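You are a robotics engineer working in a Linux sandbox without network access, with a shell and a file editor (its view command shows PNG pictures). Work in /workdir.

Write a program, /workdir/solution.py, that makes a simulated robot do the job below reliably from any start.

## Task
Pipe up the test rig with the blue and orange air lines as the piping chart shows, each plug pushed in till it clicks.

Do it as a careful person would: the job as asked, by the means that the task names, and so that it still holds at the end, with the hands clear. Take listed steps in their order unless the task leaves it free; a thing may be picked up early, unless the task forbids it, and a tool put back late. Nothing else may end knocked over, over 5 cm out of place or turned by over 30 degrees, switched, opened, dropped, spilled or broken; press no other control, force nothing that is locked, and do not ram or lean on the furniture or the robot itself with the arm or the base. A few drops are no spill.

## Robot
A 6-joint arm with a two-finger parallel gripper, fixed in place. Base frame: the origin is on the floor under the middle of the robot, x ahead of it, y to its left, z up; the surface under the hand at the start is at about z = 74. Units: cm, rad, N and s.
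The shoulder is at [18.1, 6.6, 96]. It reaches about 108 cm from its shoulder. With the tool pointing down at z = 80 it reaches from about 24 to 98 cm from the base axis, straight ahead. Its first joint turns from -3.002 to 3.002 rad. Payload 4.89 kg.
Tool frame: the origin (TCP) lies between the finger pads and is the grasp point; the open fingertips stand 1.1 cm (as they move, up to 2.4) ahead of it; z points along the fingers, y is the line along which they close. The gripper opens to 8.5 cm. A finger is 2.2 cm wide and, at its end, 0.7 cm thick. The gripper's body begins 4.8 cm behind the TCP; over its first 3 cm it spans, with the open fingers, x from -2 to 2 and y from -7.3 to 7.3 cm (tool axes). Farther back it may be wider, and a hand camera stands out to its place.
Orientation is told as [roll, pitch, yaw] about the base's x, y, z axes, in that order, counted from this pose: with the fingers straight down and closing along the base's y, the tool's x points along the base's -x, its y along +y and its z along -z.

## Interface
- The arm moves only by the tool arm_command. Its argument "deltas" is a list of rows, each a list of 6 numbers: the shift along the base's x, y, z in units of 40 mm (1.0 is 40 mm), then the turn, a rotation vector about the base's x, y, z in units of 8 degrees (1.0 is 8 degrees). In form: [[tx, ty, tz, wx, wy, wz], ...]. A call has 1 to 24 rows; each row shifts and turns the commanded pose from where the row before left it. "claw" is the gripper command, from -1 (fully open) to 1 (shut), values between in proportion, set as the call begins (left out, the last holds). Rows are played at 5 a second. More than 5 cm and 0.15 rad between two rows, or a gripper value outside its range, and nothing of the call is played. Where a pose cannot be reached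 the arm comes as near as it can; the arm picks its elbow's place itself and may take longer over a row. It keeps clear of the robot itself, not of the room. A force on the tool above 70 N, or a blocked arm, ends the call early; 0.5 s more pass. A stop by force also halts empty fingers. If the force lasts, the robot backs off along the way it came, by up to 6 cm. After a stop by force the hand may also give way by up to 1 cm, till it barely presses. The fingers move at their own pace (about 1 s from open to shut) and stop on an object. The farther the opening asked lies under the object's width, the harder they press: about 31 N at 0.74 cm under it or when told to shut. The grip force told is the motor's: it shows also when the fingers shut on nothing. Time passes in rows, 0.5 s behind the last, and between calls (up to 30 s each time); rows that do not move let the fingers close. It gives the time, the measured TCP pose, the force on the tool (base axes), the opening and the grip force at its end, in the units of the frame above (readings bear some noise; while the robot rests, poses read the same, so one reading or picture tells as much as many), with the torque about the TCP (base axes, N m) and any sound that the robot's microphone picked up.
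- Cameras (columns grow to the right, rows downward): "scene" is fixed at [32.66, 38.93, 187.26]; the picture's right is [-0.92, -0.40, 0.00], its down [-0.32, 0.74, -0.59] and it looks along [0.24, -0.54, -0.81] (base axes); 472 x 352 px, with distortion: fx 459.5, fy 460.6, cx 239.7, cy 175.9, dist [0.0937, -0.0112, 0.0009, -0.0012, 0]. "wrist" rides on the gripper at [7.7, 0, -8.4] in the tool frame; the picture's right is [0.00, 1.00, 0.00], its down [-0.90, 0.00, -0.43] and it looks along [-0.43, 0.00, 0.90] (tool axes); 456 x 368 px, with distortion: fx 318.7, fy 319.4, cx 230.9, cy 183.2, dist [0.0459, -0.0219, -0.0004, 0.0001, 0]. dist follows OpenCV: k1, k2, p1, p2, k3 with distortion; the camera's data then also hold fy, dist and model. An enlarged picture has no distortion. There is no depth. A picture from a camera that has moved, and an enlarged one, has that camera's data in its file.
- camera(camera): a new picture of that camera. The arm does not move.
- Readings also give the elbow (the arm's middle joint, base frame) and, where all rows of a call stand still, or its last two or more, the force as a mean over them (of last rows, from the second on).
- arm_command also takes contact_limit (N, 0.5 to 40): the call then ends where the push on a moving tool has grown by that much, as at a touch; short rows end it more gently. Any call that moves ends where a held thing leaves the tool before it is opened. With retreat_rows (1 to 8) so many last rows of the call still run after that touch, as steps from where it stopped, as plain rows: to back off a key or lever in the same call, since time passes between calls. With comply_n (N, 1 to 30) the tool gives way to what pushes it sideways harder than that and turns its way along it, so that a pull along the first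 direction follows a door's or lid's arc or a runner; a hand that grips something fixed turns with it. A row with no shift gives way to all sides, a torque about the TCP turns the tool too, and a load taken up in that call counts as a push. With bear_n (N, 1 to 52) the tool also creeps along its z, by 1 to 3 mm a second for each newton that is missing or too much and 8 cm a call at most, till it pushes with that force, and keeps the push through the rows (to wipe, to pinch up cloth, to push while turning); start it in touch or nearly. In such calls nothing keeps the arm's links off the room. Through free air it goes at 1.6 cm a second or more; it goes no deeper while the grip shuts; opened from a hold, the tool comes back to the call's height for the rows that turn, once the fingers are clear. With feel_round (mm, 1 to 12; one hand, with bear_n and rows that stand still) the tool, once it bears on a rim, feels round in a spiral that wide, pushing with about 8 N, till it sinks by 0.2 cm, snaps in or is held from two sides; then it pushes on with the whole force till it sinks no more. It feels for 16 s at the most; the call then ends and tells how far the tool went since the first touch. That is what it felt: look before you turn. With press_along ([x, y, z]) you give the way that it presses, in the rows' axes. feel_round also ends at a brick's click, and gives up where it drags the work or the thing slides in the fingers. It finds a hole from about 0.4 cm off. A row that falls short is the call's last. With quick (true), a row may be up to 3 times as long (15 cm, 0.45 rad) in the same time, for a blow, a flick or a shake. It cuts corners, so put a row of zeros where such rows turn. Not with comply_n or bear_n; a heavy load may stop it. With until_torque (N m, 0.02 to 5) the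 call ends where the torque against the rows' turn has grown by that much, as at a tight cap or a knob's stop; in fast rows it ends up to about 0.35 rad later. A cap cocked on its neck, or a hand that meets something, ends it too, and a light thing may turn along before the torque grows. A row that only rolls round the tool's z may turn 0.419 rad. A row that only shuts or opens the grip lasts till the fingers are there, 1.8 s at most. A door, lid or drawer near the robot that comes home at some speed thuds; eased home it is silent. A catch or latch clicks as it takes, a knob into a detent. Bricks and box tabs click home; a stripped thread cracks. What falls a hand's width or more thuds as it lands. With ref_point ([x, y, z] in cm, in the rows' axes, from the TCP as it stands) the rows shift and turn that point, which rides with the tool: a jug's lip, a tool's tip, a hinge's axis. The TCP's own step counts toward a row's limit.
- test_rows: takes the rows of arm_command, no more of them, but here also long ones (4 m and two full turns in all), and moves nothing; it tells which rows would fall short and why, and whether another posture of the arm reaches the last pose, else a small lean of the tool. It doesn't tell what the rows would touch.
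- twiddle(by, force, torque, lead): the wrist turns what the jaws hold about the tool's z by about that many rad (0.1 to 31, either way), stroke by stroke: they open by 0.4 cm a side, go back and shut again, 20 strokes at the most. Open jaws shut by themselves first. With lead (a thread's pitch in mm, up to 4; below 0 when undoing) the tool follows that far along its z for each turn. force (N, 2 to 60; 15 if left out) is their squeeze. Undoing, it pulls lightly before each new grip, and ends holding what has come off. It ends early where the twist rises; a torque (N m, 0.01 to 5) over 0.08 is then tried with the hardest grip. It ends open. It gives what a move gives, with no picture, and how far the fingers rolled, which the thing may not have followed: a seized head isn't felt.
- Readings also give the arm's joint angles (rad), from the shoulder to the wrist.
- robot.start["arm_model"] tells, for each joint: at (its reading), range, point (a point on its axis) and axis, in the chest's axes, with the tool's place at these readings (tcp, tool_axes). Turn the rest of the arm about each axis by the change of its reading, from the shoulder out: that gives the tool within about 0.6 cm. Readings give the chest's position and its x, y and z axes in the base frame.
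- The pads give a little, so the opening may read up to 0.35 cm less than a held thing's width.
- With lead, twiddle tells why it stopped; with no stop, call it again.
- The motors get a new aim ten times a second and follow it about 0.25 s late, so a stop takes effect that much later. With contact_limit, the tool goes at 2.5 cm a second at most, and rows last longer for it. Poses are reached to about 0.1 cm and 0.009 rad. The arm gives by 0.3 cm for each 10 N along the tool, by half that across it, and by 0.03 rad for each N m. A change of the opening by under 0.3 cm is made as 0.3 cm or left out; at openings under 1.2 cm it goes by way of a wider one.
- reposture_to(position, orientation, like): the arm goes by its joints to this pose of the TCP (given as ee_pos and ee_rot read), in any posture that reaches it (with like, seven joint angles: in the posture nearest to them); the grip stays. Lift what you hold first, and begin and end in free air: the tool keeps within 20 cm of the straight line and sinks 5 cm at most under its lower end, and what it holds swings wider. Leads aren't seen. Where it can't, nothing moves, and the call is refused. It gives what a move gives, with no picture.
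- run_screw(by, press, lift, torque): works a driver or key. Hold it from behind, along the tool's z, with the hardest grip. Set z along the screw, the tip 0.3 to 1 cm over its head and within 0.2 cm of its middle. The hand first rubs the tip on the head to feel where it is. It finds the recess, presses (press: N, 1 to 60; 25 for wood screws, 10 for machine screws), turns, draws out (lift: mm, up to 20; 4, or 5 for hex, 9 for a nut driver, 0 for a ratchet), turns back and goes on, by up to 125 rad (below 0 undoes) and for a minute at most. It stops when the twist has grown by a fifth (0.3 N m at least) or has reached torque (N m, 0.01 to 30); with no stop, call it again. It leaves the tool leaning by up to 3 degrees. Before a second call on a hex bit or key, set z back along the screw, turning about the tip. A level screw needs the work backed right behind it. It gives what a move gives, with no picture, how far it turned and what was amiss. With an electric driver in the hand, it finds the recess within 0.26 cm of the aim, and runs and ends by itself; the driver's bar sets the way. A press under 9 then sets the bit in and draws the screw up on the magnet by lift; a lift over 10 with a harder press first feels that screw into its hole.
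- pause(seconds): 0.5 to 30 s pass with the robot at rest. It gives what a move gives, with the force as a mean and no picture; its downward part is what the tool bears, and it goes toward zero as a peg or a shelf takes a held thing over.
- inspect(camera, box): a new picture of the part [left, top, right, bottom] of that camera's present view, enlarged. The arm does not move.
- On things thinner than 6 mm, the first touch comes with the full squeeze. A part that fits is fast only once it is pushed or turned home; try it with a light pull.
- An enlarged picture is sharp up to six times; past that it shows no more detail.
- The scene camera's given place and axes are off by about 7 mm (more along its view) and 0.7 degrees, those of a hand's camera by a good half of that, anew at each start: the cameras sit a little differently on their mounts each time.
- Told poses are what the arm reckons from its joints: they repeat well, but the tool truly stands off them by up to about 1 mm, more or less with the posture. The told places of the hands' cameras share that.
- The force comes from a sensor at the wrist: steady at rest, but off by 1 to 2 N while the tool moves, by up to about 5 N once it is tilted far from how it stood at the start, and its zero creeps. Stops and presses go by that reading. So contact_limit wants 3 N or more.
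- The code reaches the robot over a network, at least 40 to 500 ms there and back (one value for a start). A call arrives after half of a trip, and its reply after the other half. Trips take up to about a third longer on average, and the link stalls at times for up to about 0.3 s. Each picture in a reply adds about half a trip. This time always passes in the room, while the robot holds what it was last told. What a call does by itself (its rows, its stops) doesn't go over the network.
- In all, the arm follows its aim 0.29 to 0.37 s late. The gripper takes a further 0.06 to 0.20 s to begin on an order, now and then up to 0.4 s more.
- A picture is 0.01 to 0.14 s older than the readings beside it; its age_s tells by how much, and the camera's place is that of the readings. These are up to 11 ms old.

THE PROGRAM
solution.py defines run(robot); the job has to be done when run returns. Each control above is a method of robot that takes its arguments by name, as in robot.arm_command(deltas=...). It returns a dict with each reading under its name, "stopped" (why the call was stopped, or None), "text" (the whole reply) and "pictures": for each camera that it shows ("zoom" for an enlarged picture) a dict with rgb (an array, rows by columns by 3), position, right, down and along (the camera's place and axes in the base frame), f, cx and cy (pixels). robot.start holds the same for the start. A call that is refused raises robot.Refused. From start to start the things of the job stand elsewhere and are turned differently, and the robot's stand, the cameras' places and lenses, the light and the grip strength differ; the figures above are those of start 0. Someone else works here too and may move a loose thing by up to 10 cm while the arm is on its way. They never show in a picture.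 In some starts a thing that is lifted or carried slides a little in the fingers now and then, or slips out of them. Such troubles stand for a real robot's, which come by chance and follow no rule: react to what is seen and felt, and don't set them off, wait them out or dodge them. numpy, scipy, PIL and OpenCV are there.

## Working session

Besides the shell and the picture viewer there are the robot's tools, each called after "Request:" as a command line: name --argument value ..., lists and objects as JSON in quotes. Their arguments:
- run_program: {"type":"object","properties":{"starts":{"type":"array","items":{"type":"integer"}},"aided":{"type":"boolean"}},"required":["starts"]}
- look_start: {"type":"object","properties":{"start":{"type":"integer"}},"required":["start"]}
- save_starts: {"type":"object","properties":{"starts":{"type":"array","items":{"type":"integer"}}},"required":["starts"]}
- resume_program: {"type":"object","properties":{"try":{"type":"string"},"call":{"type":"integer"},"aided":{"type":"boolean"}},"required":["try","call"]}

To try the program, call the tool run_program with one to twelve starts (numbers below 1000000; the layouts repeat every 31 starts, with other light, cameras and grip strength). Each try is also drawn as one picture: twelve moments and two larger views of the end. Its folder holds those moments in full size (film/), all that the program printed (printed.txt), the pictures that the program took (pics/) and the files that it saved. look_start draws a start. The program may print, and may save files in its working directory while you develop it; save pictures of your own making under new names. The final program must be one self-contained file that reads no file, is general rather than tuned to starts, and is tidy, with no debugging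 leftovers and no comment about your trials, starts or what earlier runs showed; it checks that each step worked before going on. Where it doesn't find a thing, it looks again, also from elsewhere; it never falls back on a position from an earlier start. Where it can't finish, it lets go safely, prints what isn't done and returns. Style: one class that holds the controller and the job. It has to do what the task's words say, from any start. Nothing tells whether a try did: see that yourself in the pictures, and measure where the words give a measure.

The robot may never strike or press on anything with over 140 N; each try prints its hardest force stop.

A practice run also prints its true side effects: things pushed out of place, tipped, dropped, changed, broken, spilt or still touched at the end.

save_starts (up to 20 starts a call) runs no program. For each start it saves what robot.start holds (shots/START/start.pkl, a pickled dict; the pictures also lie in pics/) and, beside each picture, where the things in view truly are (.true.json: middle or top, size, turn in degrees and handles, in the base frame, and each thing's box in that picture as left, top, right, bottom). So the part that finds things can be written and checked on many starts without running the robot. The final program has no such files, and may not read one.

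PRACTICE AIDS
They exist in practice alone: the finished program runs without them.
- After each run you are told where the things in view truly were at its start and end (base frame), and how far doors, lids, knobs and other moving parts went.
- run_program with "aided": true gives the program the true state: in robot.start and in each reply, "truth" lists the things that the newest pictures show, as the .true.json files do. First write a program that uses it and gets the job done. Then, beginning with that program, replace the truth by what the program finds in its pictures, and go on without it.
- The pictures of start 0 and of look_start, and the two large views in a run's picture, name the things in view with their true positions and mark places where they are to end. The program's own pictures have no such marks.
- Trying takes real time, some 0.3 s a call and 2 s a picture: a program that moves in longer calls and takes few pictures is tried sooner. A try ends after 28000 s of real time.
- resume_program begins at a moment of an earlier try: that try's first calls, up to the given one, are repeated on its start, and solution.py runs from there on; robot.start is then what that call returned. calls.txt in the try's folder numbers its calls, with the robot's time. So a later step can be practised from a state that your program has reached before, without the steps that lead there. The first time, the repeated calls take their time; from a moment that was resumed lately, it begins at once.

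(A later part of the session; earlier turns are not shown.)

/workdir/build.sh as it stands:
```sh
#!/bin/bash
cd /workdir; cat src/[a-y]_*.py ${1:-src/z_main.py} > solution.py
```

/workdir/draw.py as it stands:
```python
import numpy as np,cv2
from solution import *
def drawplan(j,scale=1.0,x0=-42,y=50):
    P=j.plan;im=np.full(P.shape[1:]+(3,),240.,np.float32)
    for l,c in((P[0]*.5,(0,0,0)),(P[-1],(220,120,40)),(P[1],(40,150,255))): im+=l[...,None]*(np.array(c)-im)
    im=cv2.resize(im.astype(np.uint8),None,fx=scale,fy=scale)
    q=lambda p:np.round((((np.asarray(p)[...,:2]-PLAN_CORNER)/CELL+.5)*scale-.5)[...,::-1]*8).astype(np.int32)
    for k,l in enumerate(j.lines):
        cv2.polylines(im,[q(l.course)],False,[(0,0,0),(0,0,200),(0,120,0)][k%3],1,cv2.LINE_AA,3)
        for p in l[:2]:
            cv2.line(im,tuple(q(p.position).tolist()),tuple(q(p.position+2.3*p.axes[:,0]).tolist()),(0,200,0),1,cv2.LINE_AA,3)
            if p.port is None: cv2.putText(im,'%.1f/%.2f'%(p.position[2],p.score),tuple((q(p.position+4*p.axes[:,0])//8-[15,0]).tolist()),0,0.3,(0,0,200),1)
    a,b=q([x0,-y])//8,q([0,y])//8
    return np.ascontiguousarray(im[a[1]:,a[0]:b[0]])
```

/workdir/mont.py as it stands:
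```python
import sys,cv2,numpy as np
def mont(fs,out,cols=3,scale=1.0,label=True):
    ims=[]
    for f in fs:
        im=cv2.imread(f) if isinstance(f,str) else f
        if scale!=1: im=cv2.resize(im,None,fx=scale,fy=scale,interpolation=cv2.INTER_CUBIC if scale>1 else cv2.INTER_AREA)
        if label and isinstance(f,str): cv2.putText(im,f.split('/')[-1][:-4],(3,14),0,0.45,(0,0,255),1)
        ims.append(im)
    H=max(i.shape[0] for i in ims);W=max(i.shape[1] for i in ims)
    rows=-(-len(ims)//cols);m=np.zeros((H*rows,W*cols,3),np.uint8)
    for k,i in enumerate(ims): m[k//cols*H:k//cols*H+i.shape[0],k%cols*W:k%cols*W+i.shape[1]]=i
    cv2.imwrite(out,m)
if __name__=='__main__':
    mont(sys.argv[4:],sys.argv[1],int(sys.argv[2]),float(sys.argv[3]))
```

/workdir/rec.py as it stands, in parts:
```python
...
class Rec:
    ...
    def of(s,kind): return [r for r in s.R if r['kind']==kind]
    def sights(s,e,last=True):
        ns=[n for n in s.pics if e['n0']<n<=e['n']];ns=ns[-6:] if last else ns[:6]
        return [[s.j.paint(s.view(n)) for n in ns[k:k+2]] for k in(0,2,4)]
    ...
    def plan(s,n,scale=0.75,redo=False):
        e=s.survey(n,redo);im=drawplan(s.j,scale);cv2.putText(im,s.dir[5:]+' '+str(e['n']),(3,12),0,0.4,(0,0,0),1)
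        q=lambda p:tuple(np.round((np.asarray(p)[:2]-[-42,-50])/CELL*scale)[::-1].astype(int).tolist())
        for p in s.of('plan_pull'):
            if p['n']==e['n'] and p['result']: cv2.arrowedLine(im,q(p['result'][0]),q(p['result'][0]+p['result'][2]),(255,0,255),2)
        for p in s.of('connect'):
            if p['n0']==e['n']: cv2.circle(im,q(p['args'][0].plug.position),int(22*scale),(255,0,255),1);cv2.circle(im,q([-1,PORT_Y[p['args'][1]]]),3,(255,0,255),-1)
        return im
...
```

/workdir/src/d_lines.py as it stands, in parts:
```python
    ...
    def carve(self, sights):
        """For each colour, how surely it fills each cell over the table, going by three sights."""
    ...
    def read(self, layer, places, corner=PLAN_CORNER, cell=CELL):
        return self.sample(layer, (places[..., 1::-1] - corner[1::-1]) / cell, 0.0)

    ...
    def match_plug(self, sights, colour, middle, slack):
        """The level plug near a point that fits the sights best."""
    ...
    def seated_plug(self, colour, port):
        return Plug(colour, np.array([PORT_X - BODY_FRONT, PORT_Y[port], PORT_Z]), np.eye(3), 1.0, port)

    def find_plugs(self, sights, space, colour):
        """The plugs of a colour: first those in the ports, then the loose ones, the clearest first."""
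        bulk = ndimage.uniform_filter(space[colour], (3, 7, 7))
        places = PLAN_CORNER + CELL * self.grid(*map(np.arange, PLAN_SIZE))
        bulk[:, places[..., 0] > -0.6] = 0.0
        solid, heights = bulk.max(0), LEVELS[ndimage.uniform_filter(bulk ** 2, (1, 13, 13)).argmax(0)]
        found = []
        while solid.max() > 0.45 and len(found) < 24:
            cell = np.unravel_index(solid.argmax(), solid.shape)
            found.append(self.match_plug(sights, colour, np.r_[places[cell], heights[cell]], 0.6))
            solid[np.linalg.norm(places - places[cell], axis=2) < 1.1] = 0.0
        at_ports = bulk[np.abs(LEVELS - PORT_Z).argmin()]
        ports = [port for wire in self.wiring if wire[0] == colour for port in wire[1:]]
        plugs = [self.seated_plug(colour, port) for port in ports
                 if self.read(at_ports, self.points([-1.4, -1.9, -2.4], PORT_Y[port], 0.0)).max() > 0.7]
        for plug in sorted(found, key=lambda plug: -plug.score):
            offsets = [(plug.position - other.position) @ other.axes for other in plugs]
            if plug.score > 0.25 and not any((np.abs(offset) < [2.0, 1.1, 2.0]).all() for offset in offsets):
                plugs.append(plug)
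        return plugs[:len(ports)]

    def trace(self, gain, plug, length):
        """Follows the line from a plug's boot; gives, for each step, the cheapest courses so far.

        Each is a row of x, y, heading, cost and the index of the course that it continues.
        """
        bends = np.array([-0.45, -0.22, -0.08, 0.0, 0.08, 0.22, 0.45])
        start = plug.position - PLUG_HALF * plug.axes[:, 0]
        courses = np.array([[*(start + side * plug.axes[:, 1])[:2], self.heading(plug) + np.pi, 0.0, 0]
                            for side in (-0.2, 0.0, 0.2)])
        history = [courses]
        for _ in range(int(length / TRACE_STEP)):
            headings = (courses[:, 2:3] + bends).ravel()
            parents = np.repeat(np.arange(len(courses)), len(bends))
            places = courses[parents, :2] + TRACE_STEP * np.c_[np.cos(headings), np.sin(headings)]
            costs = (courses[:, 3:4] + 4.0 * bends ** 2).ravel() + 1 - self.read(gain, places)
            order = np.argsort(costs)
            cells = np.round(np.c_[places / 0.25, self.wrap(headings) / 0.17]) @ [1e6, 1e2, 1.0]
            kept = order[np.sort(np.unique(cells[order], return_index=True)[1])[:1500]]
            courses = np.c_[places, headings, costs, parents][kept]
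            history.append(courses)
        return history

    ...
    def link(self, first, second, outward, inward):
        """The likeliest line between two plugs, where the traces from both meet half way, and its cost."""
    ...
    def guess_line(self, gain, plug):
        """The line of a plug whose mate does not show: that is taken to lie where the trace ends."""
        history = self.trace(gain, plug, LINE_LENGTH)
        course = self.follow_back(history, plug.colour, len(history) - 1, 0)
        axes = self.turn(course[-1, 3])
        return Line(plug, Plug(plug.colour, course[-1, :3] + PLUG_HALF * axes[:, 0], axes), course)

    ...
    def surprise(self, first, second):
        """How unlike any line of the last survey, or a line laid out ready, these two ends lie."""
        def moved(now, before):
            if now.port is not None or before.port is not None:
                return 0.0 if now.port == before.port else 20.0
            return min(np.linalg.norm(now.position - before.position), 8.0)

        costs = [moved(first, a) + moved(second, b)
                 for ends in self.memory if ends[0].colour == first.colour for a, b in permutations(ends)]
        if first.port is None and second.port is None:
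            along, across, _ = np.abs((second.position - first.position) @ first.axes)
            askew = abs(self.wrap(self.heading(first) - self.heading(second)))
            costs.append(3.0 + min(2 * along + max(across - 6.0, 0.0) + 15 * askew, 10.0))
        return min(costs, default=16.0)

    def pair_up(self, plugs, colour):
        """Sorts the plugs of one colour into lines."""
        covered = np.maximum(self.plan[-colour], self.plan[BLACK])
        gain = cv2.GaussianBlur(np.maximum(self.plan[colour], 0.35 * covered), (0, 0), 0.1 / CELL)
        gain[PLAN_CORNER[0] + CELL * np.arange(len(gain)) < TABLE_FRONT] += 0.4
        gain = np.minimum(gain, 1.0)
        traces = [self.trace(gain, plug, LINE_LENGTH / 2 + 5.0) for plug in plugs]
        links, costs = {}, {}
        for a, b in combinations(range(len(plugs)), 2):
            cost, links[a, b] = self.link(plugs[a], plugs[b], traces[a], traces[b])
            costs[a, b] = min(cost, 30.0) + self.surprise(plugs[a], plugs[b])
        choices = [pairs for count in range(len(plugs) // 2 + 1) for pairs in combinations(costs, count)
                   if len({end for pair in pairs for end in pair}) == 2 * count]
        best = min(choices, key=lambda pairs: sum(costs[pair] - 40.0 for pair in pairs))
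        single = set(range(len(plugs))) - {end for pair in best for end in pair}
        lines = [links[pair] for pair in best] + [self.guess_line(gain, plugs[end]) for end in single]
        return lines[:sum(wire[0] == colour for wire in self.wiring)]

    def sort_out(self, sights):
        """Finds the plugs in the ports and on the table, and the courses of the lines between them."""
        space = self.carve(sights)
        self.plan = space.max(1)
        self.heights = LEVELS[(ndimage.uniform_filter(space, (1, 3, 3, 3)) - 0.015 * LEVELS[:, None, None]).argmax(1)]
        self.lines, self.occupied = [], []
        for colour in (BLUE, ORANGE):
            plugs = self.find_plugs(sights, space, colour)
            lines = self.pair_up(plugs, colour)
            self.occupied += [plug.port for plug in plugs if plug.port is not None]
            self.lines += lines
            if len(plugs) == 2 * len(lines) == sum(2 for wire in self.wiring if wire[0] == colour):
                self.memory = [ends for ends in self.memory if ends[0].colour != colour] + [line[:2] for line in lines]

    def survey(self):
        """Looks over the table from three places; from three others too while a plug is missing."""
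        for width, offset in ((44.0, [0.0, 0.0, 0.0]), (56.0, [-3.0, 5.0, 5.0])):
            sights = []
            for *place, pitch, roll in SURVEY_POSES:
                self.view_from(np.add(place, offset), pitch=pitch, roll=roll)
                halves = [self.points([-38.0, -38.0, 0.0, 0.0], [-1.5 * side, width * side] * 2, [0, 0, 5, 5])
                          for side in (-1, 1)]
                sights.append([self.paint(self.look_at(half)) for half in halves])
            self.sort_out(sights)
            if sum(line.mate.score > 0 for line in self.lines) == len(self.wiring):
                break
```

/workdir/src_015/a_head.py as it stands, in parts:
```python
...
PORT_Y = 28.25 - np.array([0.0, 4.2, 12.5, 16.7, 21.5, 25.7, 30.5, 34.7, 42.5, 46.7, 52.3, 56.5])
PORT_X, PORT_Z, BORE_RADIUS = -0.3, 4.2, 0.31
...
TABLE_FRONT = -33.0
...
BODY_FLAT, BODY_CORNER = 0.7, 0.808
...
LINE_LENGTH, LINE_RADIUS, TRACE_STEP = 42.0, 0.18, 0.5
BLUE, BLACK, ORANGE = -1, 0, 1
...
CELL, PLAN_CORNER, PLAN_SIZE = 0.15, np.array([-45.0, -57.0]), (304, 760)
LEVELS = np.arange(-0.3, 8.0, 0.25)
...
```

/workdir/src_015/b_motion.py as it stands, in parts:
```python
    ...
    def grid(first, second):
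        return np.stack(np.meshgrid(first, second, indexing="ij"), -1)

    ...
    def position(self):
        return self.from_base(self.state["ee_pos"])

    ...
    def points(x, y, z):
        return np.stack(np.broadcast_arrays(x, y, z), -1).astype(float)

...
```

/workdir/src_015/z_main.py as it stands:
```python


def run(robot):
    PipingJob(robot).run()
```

```bash
cd /workdir && python3 - <<'E'
p='src/d_lines.py';s=open(p).read()
a=s.index('    def find_plugs');b=s.index('    def trace')
s=s[:a]+'''    def find_plugs(self, sights, space, colour):
        """The plugs of a colour that are in the ports, and whatever else may be one."""
        bulk = ndimage.uniform_filter(space[colour], (3, 7, 7))
        at_ports = bulk[np.abs(LEVELS - PORT_Z).argmin()]
        plugs = [self.seated_plug(colour, port) for wire in self.wiring if wire[0] == colour for port in wire[1:]
                 if self.read(at_ports, self.points([-1.4, -1.9, -2.4], PORT_Y[port], 0.0)).max() > 0.4]
        places = PLAN_CORNER + CELL * self.grid(*map(np.arange, PLAN_SIZE))
        bulk[:, places[..., 0] > -0.6] = 0.0
        solid, heights = bulk.max(0), LEVELS[ndimage.uniform_filter(bulk ** 2, (1, 13, 13)).argmax(0)]
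        while solid.max() > 0.4 and len(plugs) < 30:
            cell = np.unravel_index(solid.argmax(), solid.shape)
            plugs += [self.match_plug(sights, colour, np.r_[places[cell], height], 0.6)
                      for height in {BODY_FLAT, max(heights[cell], BODY_FLAT)}]
            solid[np.linalg.norm(places - places[cell], axis=2) < 1.1] = 0.0
        return plugs

    @staticmethod
    def distinct(plugs):
        """The plugs that are clear enough and the clearest at their places, the clearest first."""
        kept = []
        for plug in sorted(plugs, key=lambda plug: -plug.score):
            offsets = [(plug.position - other.position) @ other.axes for other in kept]
            if plug.score > 0.25 and not any((np.abs(offset) < [2.0, 1.1, 2.0]).all() for offset in offsets):
                kept.append(plug)
        return kept

'''+s[b:]
open(p,'w').write(s)
E
./build.sh; cat > bench.py <<'E'
from rec import *
import multiprocessing as mp,time
def one(run):
    r=Rec(run);out=[]
    for e in r.of('survey'):
        S=r.sights(e,False);j=r.j;space=j.carve(S);j.plan=space.max(1);j.memory=[tuple(m) for m in e['memory']]
        j.heights = LEVELS[(ndimage.uniform_filter(space, (1, 3, 3, 3)) - 0.015 * LEVELS[:, None, None]).argmax(1)]
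        P=j.distinct(j.find_plugs(S,space,BLUE)+j.find_plugs(S,space,ORANGE))
        for colour in(BLUE,ORANGE):
            plugs=[p for p in P if p.colour==colour][:8]
            covered = np.maximum(j.plan[-colour], j.plan[BLACK])
            gain = cv2.GaussianBlur(np.maximum(j.plan[colour], 0.35 * covered), (0, 0), 0.1 / CELL)
            gain[PLAN_CORNER[0] + CELL * np.arange(len(gain)) < TABLE_FRONT] += 0.4
            gain = np.minimum(gain, 1.0)
            T=[j.trace(gain,p,LINE_LENGTH/2+5) for p in plugs]
            C={(a,b):(j.link(plugs[a],plugs[b],T[a],T[b])[0],j.surprise(plugs[a],plugs[b])) for a,b in combinations(range(len(plugs)),2)}
            out.append((run,e['n'],colour,plugs,C))
    return out
if __name__=='__main__':
    cv2.setNumThreads(1)
    with mp.Pool(2) as p: res=sum(p.map(one,sys.argv[1:],1),[])
    pickle.dump(res,open('v/bench.pkl','wb'))
E
cat > bench2.py <<'E'
from rec import *
res=pickle.load(open('v/bench.pkl','rb'));tr=[];fa=[];mg=[];su=[]
for run,n,c,p,C in res:
    if len(p)<6: print('few',run,n,c,len(p));continue
    ch=sorted((sum(C[q][0] for q in ps),ps) for ps in combinations([k for k in C if k[1]<6],3) if len({e for q in ps for e in q})==6)
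    best=ch[0][1];tr+=[C[q][0] for q in best];fa+=[C[q][0] for q in C if q not in best and q[1]<6];mg.append(ch[1][0]-ch[0][0])
    ex=min([C[q][0] for q in C if q[1]>5],default=99)
    if run!='015:1': su+=[C[q][1] for q in best]
    if max(C[q][0] for q in best)>12 or mg[-1]<8 or p[5].score<0.45 or ex<10: print(run,n,c,[round(C[q][0]) for q in best],'margin %.1f'%mg[-1],'s6 %.2f'%p[5].score,['%.2f'%q.score for q in p[6:]],'%.0f'%ex)
for v in(tr,fa,mg,su): print(np.percentile(v,[0,1,5,25,50,75,95,99,100]))
E
export OMP_NUM_THREADS=1 OPENBLAS_NUM_THREADS=1; time python3 bench.py 015:1 015:0 015:2 015:3 015:4 015:5 015:7 015:9; python3 bench2.py
```

```text
015:1 31 -1 [14, 3, 13] margin 162.2 s6 0.72 [] 99
015:1 60 -1 [15, 4, 12] margin 179.8 s6 0.74 [] 99
015:1 93 -1 [15, 2, 20] margin 172.3 s6 0.73 [] 99
015:1 124 -1 [13, 2, 19] margin 186.7 s6 0.74 [] 99
015:1 155 -1 [15, 2, 22] margin 187.5 s6 0.72 [] 99
015:1 155 1 [3, 1, 2] margin 6.0 s6 0.89 [] 99
015:1 185 -1 [14, 3, 22] margin 187.5 s6 0.72 [] 99
015:1 185 1 [1, 3, 1] margin 5.8 s6 0.90 [] 99
015:1 212 -1 [0, 2, 22] margin 190.0 s6 0.71 [] 99
015:1 212 1 [1, 3, 1] margin 6.4 s6 0.81 [] 99
015:1 230 -1 [4, 2, 22] margin 179.4 s6 0.73 [] 99
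015:1 230 1 [1, 3, 1] margin 6.8 s6 0.87 [] 99
015:1 258 -1 [0, 2, 22] margin 180.7 s6 0.68 [] 99
015:1 258 1 [5, 3, 1] margin 6.1 s6 1.00 [] 99
015:1 285 -1 [0, 2, 16] margin 32.5 s6 0.61 [] 99
015:1 285 1 [5, 3, 2] margin 5.5 s6 1.00 [] 99
015:1 323 -1 [5, 1, 16] margin 1480.9 s6 0.61 [] 99
015:1 323 1 [5, 4, 2] margin 5.6 s6 1.00 [] 99
015:1 351 -1 [3, 0, 16] margin 5499.4 s6 0.63 [] 99
015:1 351 1 [5, 3, 2] margin 5.5 s6 1.00 [] 99
015:1 378 -1 [5, 0, 16] margin 4735.6 s6 0.60 [] 99
015:1 378 1 [5, 3, 2] margin 5.9 s6 1.00 [] 99
015:1 417 1 [4, 4, 7] margin 4.6 s6 1.00 [] 99
015:1 456 1 [5, 3, 6] margin 4.7 s6 1.00 [] 99
015:1 483 1 [7, 4, 6] margin 5.1 s6 1.00 [] 99
015:1 510 1 [4, 3, 6] margin 4.6 s6 1.00 [] 99
015:1 536 1 [6, 4, 7] margin 4.8 s6 1.00 [] 99
015:1 563 1 [6, 4, 6] margin 5.0 s6 1.00 [] 99
015:1 590 1 [6, 4, 7] margin 4.0 s6 1.00 [] 99
015:1 617 1 [5, 3, 6] margin 4.6 s6 1.00 [] 99
015:1 644 1 [4, 4, 6] margin 5.1 s6 1.00 [] 99
015:1 671 1 [5, 5, 6] margin 4.5 s6 1.00 [] 99
015:1 698 1 [6, 4, 6] margin 4.2 s6 1.00 [] 99
015:1 724 1 [6, 3, 6] margin 4.6 s6 1.00 [] 99
015:1 762 -1 [13, 10, 11] margin 43.2 s6 0.54 ['0.31'] 16
015:1 762 1 [6, 5, 7] margin 5.0 s6 1.00 [] 99
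015:1 792 -1 [13, 14, 15] margin 15.8 s6 0.63 [] 99
015:1 792 1 [6, 6, 2] margin 5.0 s6 1.00 [] 99
015:1 818 -1 [13, 15, 11] margin 37.0 s6 0.68 [] 99
015:1 818 1 [6, 5, 2] margin 4.8 s6 1.00 [] 99
015:1 846 -1 [12, 15, 18] margin 10.2 s6 0.59 [] 99
015:1 846 1 [6, 5, 3] margin 5.3 s6 1.00 [] 99
015:1 873 -1 [12, 12, 8] margin 20.9 s6 0.39 ['0.27'] 8
015:1 873 1 [6, 5, 4] margin 4.6 s6 1.00 [] 99
015:1 901 -1 [13, 9, 3] margin 669.3 s6 0.63 [] 99
015:1 901 1 [6, 6, 5] margin 5.4 s6 1.00 [] 99
015:0 31 -1 [2, 16, 11] margin 444.8 s6 0.78 [] 99
015:0 60 -1 [2, 15, 10] margin 453.6 s6 0.73 ['0.27'] 12
015:0 88 -1 [1, 14, 14] margin 107.2 s6 0.69 [] 99
015:0 106 -1 [1, 14, 11] margin 88.9 s6 0.67 ['0.30'] 11
015:0 124 -1 [2, 15, 10] margin 59.2 s6 0.65 [] 99
015:0 142 -1 [1, 14, 11] margin 91.7 s6 0.65 ['0.29'] 10
015:0 171 -1 [2, 14, 11] margin 69.4 s6 0.68 [] 99
015:0 200 -1 [8, 14, 11] margin 108.1 s6 0.67 [] 99
015:0 230 -1 [8, 14, 10] margin 94.3 s6 0.66 ['0.29'] 9
015:0 258 -1 [16, 14, 12] margin 98.8 s6 0.71 [] 99
015:0 275 -1 [17, 15, 10] margin 86.2 s6 0.68 [] 99
015:0 304 -1 [16, 8, 9] margin 6.0 s6 0.66 [] 99
015:0 334 -1 [16, 11, 10] margin 26.5 s6 0.70 [] 99
015:0 351 -1 [16, 11, 11] margin 19.9 s6 0.70 [] 99
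015:0 369 -1 [16, 11, 10] margin 15.1 s6 0.79 [] 99
015:0 386 -1 [16, 10, 11] margin 15.0 s6 0.79 [] 99
015:0 405 -1 [16, 11, 12] margin 17.4 s6 0.64 [] 99
015:0 422 -1 [16, 11, 11] margin 20.5 s6 0.68 [] 99
015:0 441 -1 [16, 10, 6] margin 34.0 s6 0.82 [] 99
015:0 470 -1 [21, 9, 11] margin 9.3 s6 0.81 [] 99
015:0 501 -1 [17, 10, 7] margin 6.6 s6 1.00 [] 99
015:0 531 -1 [17, 11, 7] margin 6.5 s6 1.00 [] 99
015:0 531 1 [2, 2, 9] margin 5.2 s6 0.87 [] 99
015:0 549 -1 [18, 11, 8] margin 6.4 s6 1.00 [] 99
015:0 580 -1 [16, 12, 10] margin 6.7 s6 1.00 [] 99
015:0 580 1 [1, 4, 7] margin 5.7 s6 1.00 [] 99
015:2 34 -1 [2, 17, 5] margin 2068.4 s6 0.74 [] 99
015:2 116 -1 [5, 3, 3] margin 5.8 s6 0.75 [] 99
015:2 146 -1 [13, 3, 5] margin 3116.9 s6 0.80 [] 99
015:2 175 -1 [13, 4, 7] margin 3169.7 s6 0.78 [] 99
015:2 193 -1 [13, 3, 7] margin 3611.5 s6 0.78 [] 99
015:2 193 1 [0, 3, 0] margin 280.0 s6 0.68 ['0.26'] 2
015:2 222 -1 [14, 3, 9] margin 1330.7 s6 0.80 [] 99
015:2 240 -1 [14, 3, 10] margin 1495.4 s6 0.82 [] 99
015:2 268 -1 [13, 8, 10] margin 1368.7 s6 0.81 [] 99
015:2 286 -1 [15, 7, 10] margin 1425.4 s6 0.77 [] 99
015:2 315 -1 [16, 2, 10] margin 1427.2 s6 0.79 [] 99
015:2 345 -1 [17, 2, 10] margin 1462.7 s6 0.81 [] 99
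015:2 345 1 [6, 5, 2] margin 6.8 s6 0.83 [] 99
015:2 364 -1 [14, 3, 9] margin 1465.6 s6 0.81 [] 99
015:2 364 1 [6, 2, 2] margin 5.0 s6 0.90 [] 99
015:2 396 -1 [15, 3, 9] margin 1454.2 s6 0.80 [] 99
015:2 396 1 [5, 5, 2] margin 5.2 s6 1.00 [] 99
015:2 425 -1 [15, 8, 3] margin 1750.5 s6 0.81 [] 99
015:2 425 1 [5, 5, 2] margin 5.1 s6 1.00 [] 99
015:2 443 -1 [16, 8, 3] margin 1863.8 s6 0.67 [] 99
015:2 443 1 [6, 5, 4] margin 5.2 s6 1.00 [] 99
015:2 461 -1 [16, 6, 2] margin 1659.7 s6 0.69 [] 99
015:2 461 1 [5, 4, 4] margin 5.0 s6 1.00 [] 99
015:2 479 -1 [16, 4, 3] margin 2564.4 s6 0.74 [] 99
015:2 479 1 [5, 4, 3] margin 4.9 s6 1.00 [] 99
015:2 497 -1 [16, 3, 3] margin 2565.3 s6 0.86 [] 99
015:2 497 1 [7, 5, 2] margin 5.4 s6 1.00 [] 99
015:2 528 -1 [15, 10, 2] margin 6.3 s6 0.88 [] 99
015:2 528 1 [6, 6, 7] margin 4.8 s6 1.00 [] 99
015:2 556 -1 [3, 16, 8] margin 6.9 s6 0.86 [] 99
015:2 556 1 [6, 5, 6] margin 5.3 s6 1.00 [] 99
015:2 586 -1 [11, 15, 8] margin 5.0 s6 1.00 [] 99
015:2 586 1 [7, 6, 6] margin 4.3 s6 1.00 [] 99
015:3 31 -1 [4, 7, 23] margin 1151.4 s6 0.70 [] 99
015:3 31 1 [6, 12, 10] margin 17.2 s6 0.78 [] 99
015:3 60 -1 [4, 8, 26] margin 877.4 s6 0.67 [] 99
015:3 60 1 [10, 5, 11] margin 4.0 s6 0.67 [] 99
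015:3 91 -1 [4, 7, 22] margin 966.8 s6 0.63 [] 99
015:3 119 -1 [5, 8, 22] margin 2013.2 s6 0.63 [] 99
015:3 149 -1 [14, 8, 22] margin 138.7 s6 0.64 [] 99
015:3 177 -1 [13, 8, 22] margin 168.6 s6 0.65 [] 99
015:3 207 -1 [18, 7, 23] margin 113.7 s6 0.65 [] 99
015:3 207 1 [16, 8, 6] margin 4.5 s6 0.83 [] 99
015:3 225 -1 [17, 8, 15] margin 13.2 s6 0.69 [] 99
015:3 225 1 [16, 7, 5] margin 4.9 s6 0.85 [] 99
015:3 254 -1 [18, 10, 16] margin 13.1 s6 0.69 [] 99
015:3 254 1 [17, 8, -2] margin 4.6 s6 0.83 [] 99
015:3 272 -1 [18, 10, 16] margin 13.2 s6 0.71 [] 99
015:3 272 1 [16, 8, -2] margin 4.9 s6 0.81 [] 99
015:3 290 -1 [17, 9, 16] margin 13.9 s6 0.69 [] 99
015:3 290 1 [16, 8, -3] margin 4.7 s6 0.88 [] 99
015:3 318 -1 [18, 7, 15] margin 13.6 s6 0.70 [] 99
015:3 318 1 [17, 8, 4] margin 5.6 s6 1.00 [] 99
015:3 349 -1 [19, 12, 7] margin 99.8 s6 0.70 [] 99
015:3 349 1 [17, 9, 5] margin 5.4 s6 1.00 [] 99
015:3 381 -1 [17, 16, 6] margin 5.6 s6 0.79 [] 99
015:3 381 1 [17, 9, 4] margin 5.8 s6 1.00 [] 99
015:3 414 -1 [17, 17, 6] margin 4.7 s6 0.79 [] 99
015:3 414 1 [18, 10, 4] margin 6.0 s6 1.00 [] 99
015:3 432 -1 [17, 16, 1] margin 5.3 s6 0.92 [] 99
015:3 432 1 [18, 10, 5] margin 5.7 s6 1.00 [] 99
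015:3 462 -1 [17, 15, 13] margin 5.2 s6 1.00 [] 99
015:3 462 1 [18, 10, 11] margin 4.8 s6 1.00 [] 99
015:4 34 -1 [11, 12, 21] margin 2122.3 s6 0.68 [] 99
015:4 34 1 [5, 8, 17] margin 322.0 s6 0.60 [] 99
015:4 60 -1 [10, 12, 22] margin 1726.0 s6 0.68 ['0.26'] 16
015:4 60 1 [5, 7, 18] margin 308.2 s6 0.60 [] 99
015:4 91 -1 [19, 11, 12] margin 924.2 s6 0.68 [] 99
015:4 91 1 [4, 8, 17] margin 305.8 s6 0.59 [] 99
015:4 120 -1 [26, 11, 11] margin 3830.9 s6 0.76 [] 99
015:4 120 1 [7, 10, 18] margin 18.4 s6 0.62 [] 99
015:4 139 -1 [24, 10, 13] margin 3761.1 s6 0.78 [] 99
015:4 139 1 [10, 8, 19] margin 305.9 s6 0.63 [] 99
015:4 167 -1 [24, 11, 11] margin 3794.7 s6 0.75 [] 99
015:4 167 1 [16, 10, 8] margin 61.9 s6 0.60 [] 99
015:4 198 -1 [25, 11, 12] margin 4014.3 s6 0.74 [] 99
015:4 198 1 [23, 10, 8] margin 1139.9 s6 0.82 [] 99
015:4 228 -1 [26, 10, 12] margin 4025.4 s6 0.77 [] 99
015:4 228 1 [23, 11, 8] margin 9.4 s6 0.81 [] 99
015:4 258 -1 [25, 11, 12] margin 4006.5 s6 0.75 [] 99
015:4 258 1 [22, 7, 7] margin 9.4 s6 0.84 [] 99
015:4 286 -1 [26, 10, 11] margin 4038.5 s6 0.74 ['0.26'] 16
015:4 286 1 [9, 22, 8] margin 9.0 s6 0.79 [] 99
015:4 304 -1 [25, 11, 12] margin 3989.3 s6 0.75 ['0.31'] 14
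015:4 304 1 [5, 22, 7] margin 9.2 s6 0.85 [] 99
015:4 333 -1 [26, 12, 7] margin 3138.6 s6 0.75 [] 99
015:4 333 1 [11, 22, 9] margin 8.4 s6 1.00 [] 99
015:4 362 -1 [26, 11, 7] margin 3145.8 s6 0.63 [] 99
015:4 362 1 [11, 22, 8] margin 9.2 s6 1.00 [] 99
015:4 380 -1 [26, 11, 7] margin 3127.3 s6 0.63 [] 99
015:4 380 1 [12, 22, 8] margin 9.1 s6 1.00 [] 99
015:4 407 -1 [26, 11, 7] margin 3144.1 s6 0.61 [] 99
015:4 407 1 [11, 22, 8] margin 8.6 s6 1.00 [] 99
015:4 434 -1 [817, 31, 7] margin 734.4 s6 0.66 [] 99
015:4 434 1 [11, 21, 8] margin 9.2 s6 1.00 [] 99
015:4 452 -1 [26, 12, 7] margin 3149.1 s6 0.77 [] 99
015:4 452 1 [12, 22, 9] margin 9.5 s6 1.00 [] 99
015:4 481 -1 [25, 22, 7] margin 3.8 s6 0.78 [] 99
015:4 481 1 [11, 23, 9] margin 8.6 s6 1.00 [] 99
015:4 499 -1 [25, 23, 7] margin 3.9 s6 0.76 [] 99
015:4 499 1 [12, 22, 9] margin 7.8 s6 1.00 [] 99
015:4 530 -1 [21, 25, 23] margin 4.3 s6 0.74 [] 99
015:4 530 1 [11, 23, 9] margin 9.6 s6 1.00 [] 99
015:4 548 -1 [21, 24, 24] margin 3.3 s6 0.75 [] 99
015:4 548 1 [12, 22, 9] margin 10.6 s6 1.00 [] 99
015:4 580 -1 [22, 26, 22] margin 3.8 s6 1.00 [] 99
015:4 580 1 [12, 24, 9] margin 9.4 s6 1.00 [] 99
015:5 60 -1 [6, -1, 13] margin 1431.5 s6 0.62 [] 99
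015:5 164 1 [5, 0, 1] margin 5.8 s6 0.91 [] 99
015:5 194 1 [0, 5, -1] margin 5.7 s6 0.88 [] 99
015:5 224 1 [5, 4, -1] margin 6.1 s6 1.00 [] 99
015:5 254 1 [6, 5, -1] margin 5.5 s6 1.00 [] 99
015:5 272 1 [5, 4, 0] margin 5.7 s6 1.00 [] 99
015:5 302 1 [5, 5, -1] margin 5.7 s6 1.00 [] 99
015:5 320 1 [6, 6, -1] margin 5.6 s6 1.00 [] 99
015:5 350 1 [6, 6, 0] margin 5.5 s6 1.00 [] 99
015:5 381 -1 [10, 16, -1] margin 306.3 s6 0.79 [] 99
015:5 381 1 [7, 9, 1] margin 4.1 s6 1.00 [] 99
015:5 410 -1 [10, 17, 1] margin 279.0 s6 0.75 [] 99
015:5 410 1 [7, 9, 0] margin 4.2 s6 1.00 [] 99
015:5 427 -1 [10, 16, 2] margin 287.3 s6 0.87 [] 99
015:5 427 1 [7, 8, 0] margin 4.6 s6 1.00 [] 99
015:5 458 -1 [9, 16, 8] margin 6.1 s6 1.00 [] 99
015:5 458 1 [7, 9, 4] margin 4.8 s6 1.00 [] 99
015:7 31 -1 [-1, -3, 13] margin 1714.0 s6 0.81 [] 99
015:7 207 1 [2, 2, 4] margin 4.4 s6 0.85 [] 99
015:7 235 1 [2, 2, 4] margin 5.1 s6 0.86 [] 99
015:7 252 1 [1, 3, 4] margin 4.6 s6 0.86 [] 99
015:7 270 1 [2, 3, 4] margin 4.5 s6 0.86 [] 99
015:7 299 1 [2, 2, 4] margin 4.6 s6 0.85 [] 99
015:7 328 1 [3, 2, 3] margin 5.0 s6 0.76 [] 99
015:7 347 1 [2, 3, 6] margin 5.1 s6 0.89 [] 99
015:7 365 1 [3, 2, 7] margin 4.3 s6 0.88 [] 99
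015:7 395 1 [2, 0, 4] margin 4.6 s6 1.00 ['0.27', '0.27'] 4
015:7 425 1 [3, 0, 4] margin 4.8 s6 1.00 ['0.28', '0.26'] 5
015:7 456 -1 [5, 10, 4] margin 5.7 s6 1.00 [] 99
015:7 456 1 [2, 0, 4] margin 4.7 s6 1.00 ['0.33', '0.28'] 4
015:9 34 -1 [0, 4, 22] margin 1724.8 s6 0.70 [] 99
015:9 63 -1 [-1, 3, 19] margin 1767.4 s6 0.71 [] 99
015:9 63 1 [2, 10, 5] margin 4.7 s6 0.76 [] 99
015:9 95 -1 [4, 0, 22] margin 1730.7 s6 0.70 [] 99
015:9 125 -1 [4, -1, 22] margin 1781.7 s6 0.72 [] 99
015:9 143 -1 [2, 0, 24] margin 1710.7 s6 0.70 [] 99
015:9 161 -1 [2, -1, 24] margin 1739.1 s6 0.72 [] 99
015:9 190 -1 [11, 0, 24] margin 898.3 s6 0.69 [] 99
015:9 218 -1 [10, -1, 23] margin 943.2 s6 0.71 [] 99
015:9 247 -1 [15, 0, 24] margin 654.4 s6 0.72 [] 99
015:9 247 1 [15, 7, 11] margin 6.8 s6 0.88 [] 99
015:9 276 -1 [14, 18, 0] margin 1039.3 s6 0.68 [] 99
015:9 276 1 [14, 5, 11] margin 6.6 s6 0.90 [] 99
015:9 294 -1 [14, 12, 0] margin 506.9 s6 0.76 [] 99
015:9 294 1 [15, 6, 11] margin 7.4 s6 0.70 [] 99
015:9 323 -1 [15, 19, 0] margin 7.0 s6 0.86 [] 99
015:9 323 1 [14, 5, 9] margin 3.4 s6 0.91 [] 99
015:9 353 -1 [15, 18, 0] margin 7.7 s6 0.84 [] 99
015:9 353 1 [15, 5, 10] margin 2.9 s6 0.89 [] 99
015:9 383 -1 [14, 17, 9] margin 6.0 s6 1.00 [] 99
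015:9 383 1 [15, 6, 10] margin 3.6 s6 0.91 [] 99
015:9 400 -1 [16, 18, 10] margin 5.3 s6 1.00 [] 99
015:9 400 1 [15, 6, 9] margin 3.9 s6 0.87 [] 99
015:9 417 -1 [14, 16, 8] margin 5.4 s6 1.00 [] 99
015:9 417 1 [15, 5, 11] margin 3.7 s6 0.91 [] 99
015:9 447 -1 [14, 17, 9] margin 7.3 s6 1.00 [] 99
015:9 447 1 [15, 6, 7] margin 4.6 s6 0.92 [] 99
015:9 465 -1 [14, 16, 10] margin 5.6 s6 1.00 [] 99
015:9 465 1 [14, 5, 6] margin 6.0 s6 0.86 [] 99
015:9 494 -1 [15, 17, 14] margin 4.9 s6 1.00 [] 99
015:9 494 1 [15, 5, 4] margin 3.3 s6 1.00 [] 99
[ -3.37  -2.85  -0.43   3.17   6.8   11.18  21.8   25.57 816.78]
[    0.06     4.91     8.36    46.84   788.71  2551.28  8845.57 12557.54 20124.13]
[   2.9     3.49    4.34    5.71   43.25  630.42 3148.89 4020.84 5499.43]
[ 0.    0.    0.    0.    0.    0.44  4.82  9.36 20.  ]
real	7m16.555s
user	13m14.003s
sys	0m38.325s
```

```bash
cd /workdir && cat > t12.py <<'E'
from rec import *
ims=[]
for a in sys.argv[1:]:
    run,n=a.rsplit('@');r=Rec(run);ims.append(r.plan(int(n),1.1,True));j=r.j
    for l in j.lines:
        g=j.read(j.plan[l.plug.colour],l.course)
        print(a,l.plug.colour,l.plug.position.round(),'len %.1f'%(len(l.course)/2),'miss %.1f'%(1-g).sum(),'bend %.1f'%(4*np.diff(l.course[:,3])**2).sum(),''.join(str(min(int(v*10),9)) for v in g))
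mont(ims,'v/a.png',2)
E
python3 t12.py 015:4@580 015:1@93 015:9@34 015:3@60
```

```text
bash:  3913 Killed                     python3 t12.py 015:4@580 015:1@93 015:9@34 015:3@60
```

```bash
cd /workdir && python3 - <<'E'
p='src/d_lines.py';s=open(p).read()
a=s.index('    def pair_up');b=s.index('    def survey')
s=s[:a]+'''    def pair_up(self, plugs, colour):
        """Sorts the plugs of one colour into lines, and drops what only looks like a plug."""
        covered = np.maximum(self.plan[-colour], self.plan[BLACK])
        gain = cv2.GaussianBlur(np.maximum(self.plan[colour], 0.35 * covered), (0, 0), 0.1 / CELL)
        gain[PLAN_CORNER[0] + CELL * np.arange(len(gain)) < TABLE_FRONT] += 0.4
        gain = np.minimum(gain, 1.0)
        traces = [self.trace(gain, plug, LINE_LENGTH / 2 + 5.0) for plug in plugs]
        links, costs = {}, {(end,): 25.0 for end in range(len(plugs))}
        for a, b in combinations(range(len(plugs)), 2):
            cost, links[a, b] = self.link(plugs[a], plugs[b], traces[a], traces[b])
            costs[a, b] = min(cost, 38.0) + self.surprise(plugs[a], plugs[b])
        for ends in costs:
            costs[ends] -= sum(60.0 * min(plugs[end].score, 0.55) for end in ends)
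        choices = [choice for count in range(sum(wire[0] == colour for wire in self.wiring) + 1)
                   for choice in combinations(costs, count) if len(set(sum(choice, ()))) == len(sum(choice, ()))]
        best = min(choices, key=lambda choice: sum(costs[ends] for ends in choice))
        lines = [links[ends] for ends in best if ends in links]
        for line in lines:
            cv2.polylines(gain, [np.int32((line.course[:, 1::-1] - PLAN_CORNER[::-1]) / CELL + 0.5)], False, 0.35, 3)
        return lines + [self.guess_line(gain, plugs[ends[0]]) for ends in best if ends not in links]

    def sort_out(self, sights):
        """Finds the plugs in the ports and on the table, and the courses of the lines between them."""
        space = self.carve(sights)
        self.plan = space.max(1)
        self.heights = LEVELS[(ndimage.uniform_filter(space, (1, 3, 3, 3)) - 0.015 * LEVELS[:, None, None]).argmax(1)]
        plugs = self.distinct(self.find_plugs(sights, space, BLUE) + self.find_plugs(sights, space, ORANGE))
        self.occupied = [plug.port for plug in plugs if plug.port is not None]
        self.lines = [line for colour in (BLUE, ORANGE)
                      for line in self.pair_up([plug for plug in plugs if plug.colour == colour][:8], colour)]

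'''+s[b:]
s=s.replace("""        return min(costs, default=16.0)
""","""        return min(costs + [16.0])
""")
s=s.replace("""            if sum(line.mate.score > 0 for line in self.lines) == len(self.wiring):
                break
""","""            if sum(line.mate.score > 0 for line in self.lines) == len(self.wiring):
                break
        self.memory = [line[:2] for line in self.lines] + self.memory * (len(self.lines) < len(self.wiring))
""")
open(p,'w').write(s)
E
./build.sh; python3 t12.py 015:4@580 015:1@93 015:9@34 015:3@60 | grep -v 'miss [0-9]\.'
```

```text
015:4@580 -1 [-1. 28.  4.] len 42.5 miss 20.3 bend 1.5 7888776776788777666677767777877777878888789998986988788888877877787897556666656666776
015:4@580 -1 [-1. 16.  4.] len 42.5 miss 27.3 bend 1.1 7877666656666666776697777775367777789888998887777666656777777658510001456666676677788
015:4@580 -1 [-1. -2.  4.] len 42.0 miss 22.4 bend 3.3 677666666666666666667876699877777777888889999877789998868899886004667267767777668788
015:4@580 1 [-1. 24.  4.] len 41.5 miss 11.3 bend 1.8 98999899887888889888898899999999898884089999999999999998989999999878777777677777868
015:4@580 1 [-1. 12.  4.] len 41.5 miss 26.3 bend 1.4 88977777777767248888899988888999999741000003442001576638999888887777877777666777787
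015:1@93 -1 [-15.  32.   1.] len 38.0 miss 20.0 bend 3.3 9999999999888899999999999000000000000000079988889999999999999999799999999999
015:1@93 -1 [-6. -6.  1.] len 42.5 miss 19.7 bend 2.7 7774456778765777655444445542017998899999999879898989999999888988888888887888888888888
015:9@34 -1 [-4. -5.  1.] len 43.0 miss 16.9 bend 2.5 77888777777887778888778788862135777889999999988888888888898887887887988888776789898988
015:9@34 1 [-22. -12.   1.] len 38.0 miss 16.6 bend 3.2 9999999999999999999999998899990000000000000005889999999999999999999999999999
015:3@60 -1 [-12.  -6.   1.] len 43.0 miss 22.6 bend 2.4 87777777778888787877767878888887788888799999998888877776666555410000477777777777877777
```

View /workdir/v/a.png

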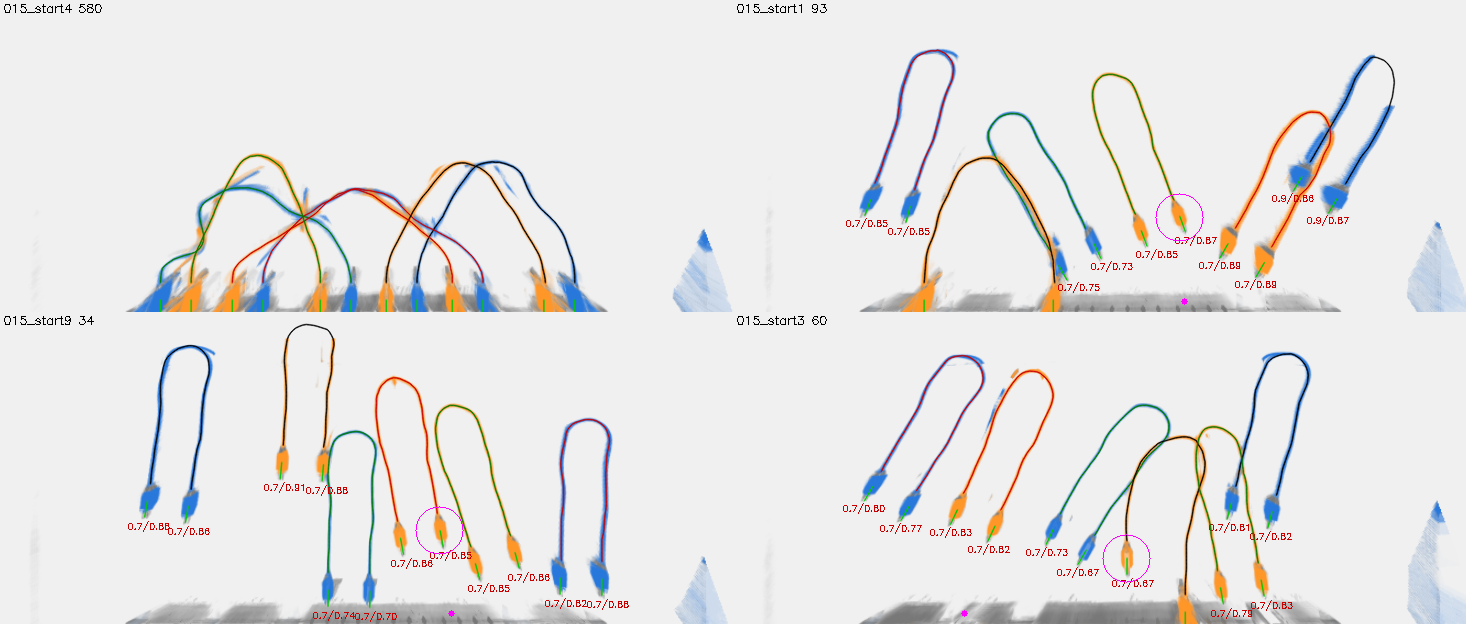

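```bash
cd /workdir && python3 - <<'E'
p='src/d_lines.py';s=open(p).read()
s=s.replace("gain = cv2.GaussianBlur(np.maximum(self.plan[colour], 0.35 * covered), (0, 0), 0.1 / CELL)","gain = cv2.GaussianBlur(np.maximum(1.3 * self.plan[colour], 0.4 * covered), (0, 0), 0.1 / CELL)")
s=s.replace("False, 0.35, 3)","False, 0.4, 3)")
open(p,'w').write(s)
E
./build.sh; cat > bench.py <<'E'
from rec import *
import multiprocessing as mp,time
def key(l): return sorted(('p%d'%p.port if p.port is not None else '%s%.0f,%.0f'%('BO'[p.colour>0],*p.position[:2]))+('?' if p.score==0 else '') for p in l[:2])
def same(a,b): return a.plug.colour==b.plug.colour and any(all(np.linalg.norm((p.position-q.position)[:2])<1.2 for p,q in zip(a[:2],m)) for m in permutations(b[:2]))
def one(run):
    r=Rec(run);out=[];j=r.j;j.memory=[]
    for e in r.R:
        if e['kind']=='plug_in' and e['result']:
            pl=e['args'][0].plug
            j.memory=[tuple(j.seated_plug(x.colour,e['args'][2]) if x.colour==pl.colour and np.linalg.norm(x.position-pl.position)<1.2 else x for x in m) for m in j.memory]
        if e['kind']!='survey': continue
        j.sort_out(r.sights(e,False));j.memory=[l[:2] for l in j.lines]+j.memory*(len(j.lines)<6)
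        new=[key(l) for l in j.lines if not any(same(l,o) for o in e['lines'])];old=[key(o) for o in e['lines'] if not any(same(l,o) for l in j.lines)]
        if new or old or min(p.score for l in j.lines for p in l[:2])<0.45: out.append(f"{run} {e['n']} new {new} old {old} min {min(p.score for l in j.lines for p in l[:2]):.2f}")
    return out
if __name__=='__main__':
    cv2.setNumThreads(1)
    with mp.Pool(2) as p: print('\n'.join(sum(p.map(one,sys.argv[1:],1),[])))
E
export OMP_NUM_THREADS=1 OPENBLAS_NUM_THREADS=1; time python3 bench.py 015:1 015:0 015:2 015:3 015:4 015:5 015:7 015:9 | tr -d "'" | cut -c1-170
```

```text
015:1 285 new [[B-10,-8, B-14,-4]] old [[B-14,-4, B-22,-28?]] min 0.61
015:1 323 new [[B-10,-8, B-14,-4]] old [] min 0.61
015:1 351 new [[B-10,-8, B-14,-4]] old [[B-12,-27, B-13,-26]] min 0.63
015:1 417 new [[p11, p6], [B-10,-8, B-14,-4]] old [[B-14,-4, p11], [B-25,-9?, p6]] min 0.54
015:1 456 new [[B-10,-8, B-14,-4]] old [[B-18,16, p11]] min 0.55
015:1 483 new [[B-10,-8, B-14,-4]] old [[B-18,15, p11]] min 0.53
015:1 510 new [[B-10,-8, B-14,-4]] old [[B-18,18, p11]] min 0.51
015:1 536 new [[p11, p6], [B-10,-8, B-14,-4]] old [[B-17,16, p11], [B-25,-8?, p6]] min 0.54
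015:1 563 new [[B-10,-8, B-14,-4]] old [[B-17,17, p11]] min 0.51
015:1 590 new [[p11, p6], [B-10,-8, B-14,-4]] old [[B-17,17, p11], [B-25,-9?, p6]] min 0.54
015:1 617 new [[B-10,-8, B-14,-4]] old [[B-17,18, p11]] min 0.53
015:1 644 new [[B-10,-8, B-14,-4]] old [[B-17,17, p11]] min 0.55
015:1 671 new [[B-10,-8, B-14,-4]] old [[B-17,18, p11]] min 0.55
015:1 698 new [[p11, p6], [B-10,-8, B-14,-4]] old [[B-14,-4, p11], [B-16,17, B-2,-27]] min 0.52
015:1 724 new [[B-10,-8, B-14,-4]] old [[B-14,-4, p11]] min 0.57
015:1 762 new [[p11, p6], [B-10,-8, B-14,-4]] old [[B-14,-4, p11]] min 0.54
015:1 792 new [[B-9,-28, p6], [B-10,-8, B-14,-4]] old [[B-9,-29, p0], [B-26,-9?, p6]] min 0.63
015:1 818 new [[p0, p4], [B-9,-29, p6], [B-12,-9, B-16,-5]] old [[B-9,-29, p0], [B-16,-5, p4], [B-30,-10?, p6]] min 0.68
015:1 846 new [[p0, p4], [B-9,-28, p6], [B-10,-6, B-14,-1]] old [[B-9,-28, p0], [B-14,-1, p4], [B-20,-12?, p6]] min 0.59
015:1 873 new [[B-9,-28, p6]] old [[B-9,-29, p0]] min 0.39
015:1 901 new [[B-9,-29, p6]] old [[B-9,-29, p0]] min 0.63
015:4 407 new [[B-12,-22, p11]] old [[B-0,-29, p11]] min 0.61
real	7m7.799s
user	12m47.158s
sys	0m40.922s
```

```bash
cd /workdir && cat > t12.py <<'E'
from rec import *
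ims=[]
for a in sys.argv[1:]:
    run,ns=a.rsplit('@');r=Rec(run)
    for n in ns.split(','): ims.append(r.plan(int(n),0.75,False))
mont(ims,'v/a.png',3)
E
python3 t12.py 015:4@362,380,407,434,452,481 015:2@479,497 015:7@235,252,270 015:9@125,143,161 015:3@254,272,290; grep -n -B3 -A8 '\.366 ' runs/015_start4/log.txt | cut -c1-200
```

```text
373-      .364 t724.3 [ -0.01  -0.03 -10.94] [-15.53 -30.85   2.53] [0.004, 0.0, 0.457] [0.27, 0.25, 0.51] 1.53  
374-      .365 t726.0 [0. 0. 0.] [-15.53 -30.85   2.53] [0.003, 0.0, 0.466] [0.28, 0.29, 0.51] 0.2  
375-    grip_at[362-365] ([-15.59 -30.87   2.5 ], ., 1.50) -> True
376:      .366 t727.3 [-10.31  -5.1    0.5 ] [-15.8  -30.99   2.66] [0.0, -0.007, 0.468] [3.4, 1.9, 2.4] 0.2 stopped in row 4: the force on the tool changed by as much as was asked; th 
377-      .367 t728.4 [0.21 0.12 0.34] [-15.7  -30.91   2.85] [-0.002, 0.001, 0.468] [1.3, 0.6, 0.9] 0.2  
378-      .368 t730.0 [0. 0. 0.] [-15.7  -30.91   2.85] [-0.002, 0.001, 0.468] [0.78, 0.5, 0.92] 1.53  
379-      .369 t731.7 [-0.  0.  2.] [-15.69 -30.89   4.89] [-0.002, 0.001, 0.468] [0.7, 0.7, 0.1] 1.53  
380-      .370 t737.2 [ 0.    0.   11.72] [-15.68 -30.89  16.64] [-0.002, 0.001, 0.468] [0.3, -0.1, 0.1] 1.53  
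381-      .371 t739.8 [0.   0.   4.39] [-15.68 -30.84  21.05] [-0.003, 0.001, 0.468] [0.5, 1.3, 0.1] 1.53  
382-  pull_clear[362-371] (L<B [ -4.2 -30.6   0.7] rpy(0.000 0.000 -0.524) s0.57>, 6) -> None
383-connect[362-371] (L<B [ -4.2 -30.6   0.7] rpy(0.000 0.000 -0.524) s0.57>, 6) -> None
384-      .372 t742.5 [-14.2   18.19  29.05] [-29.89 -12.72  50.08] [0.164, -0.05, -0.006] [0.37, 1.05, 0.63] 8.53  
```

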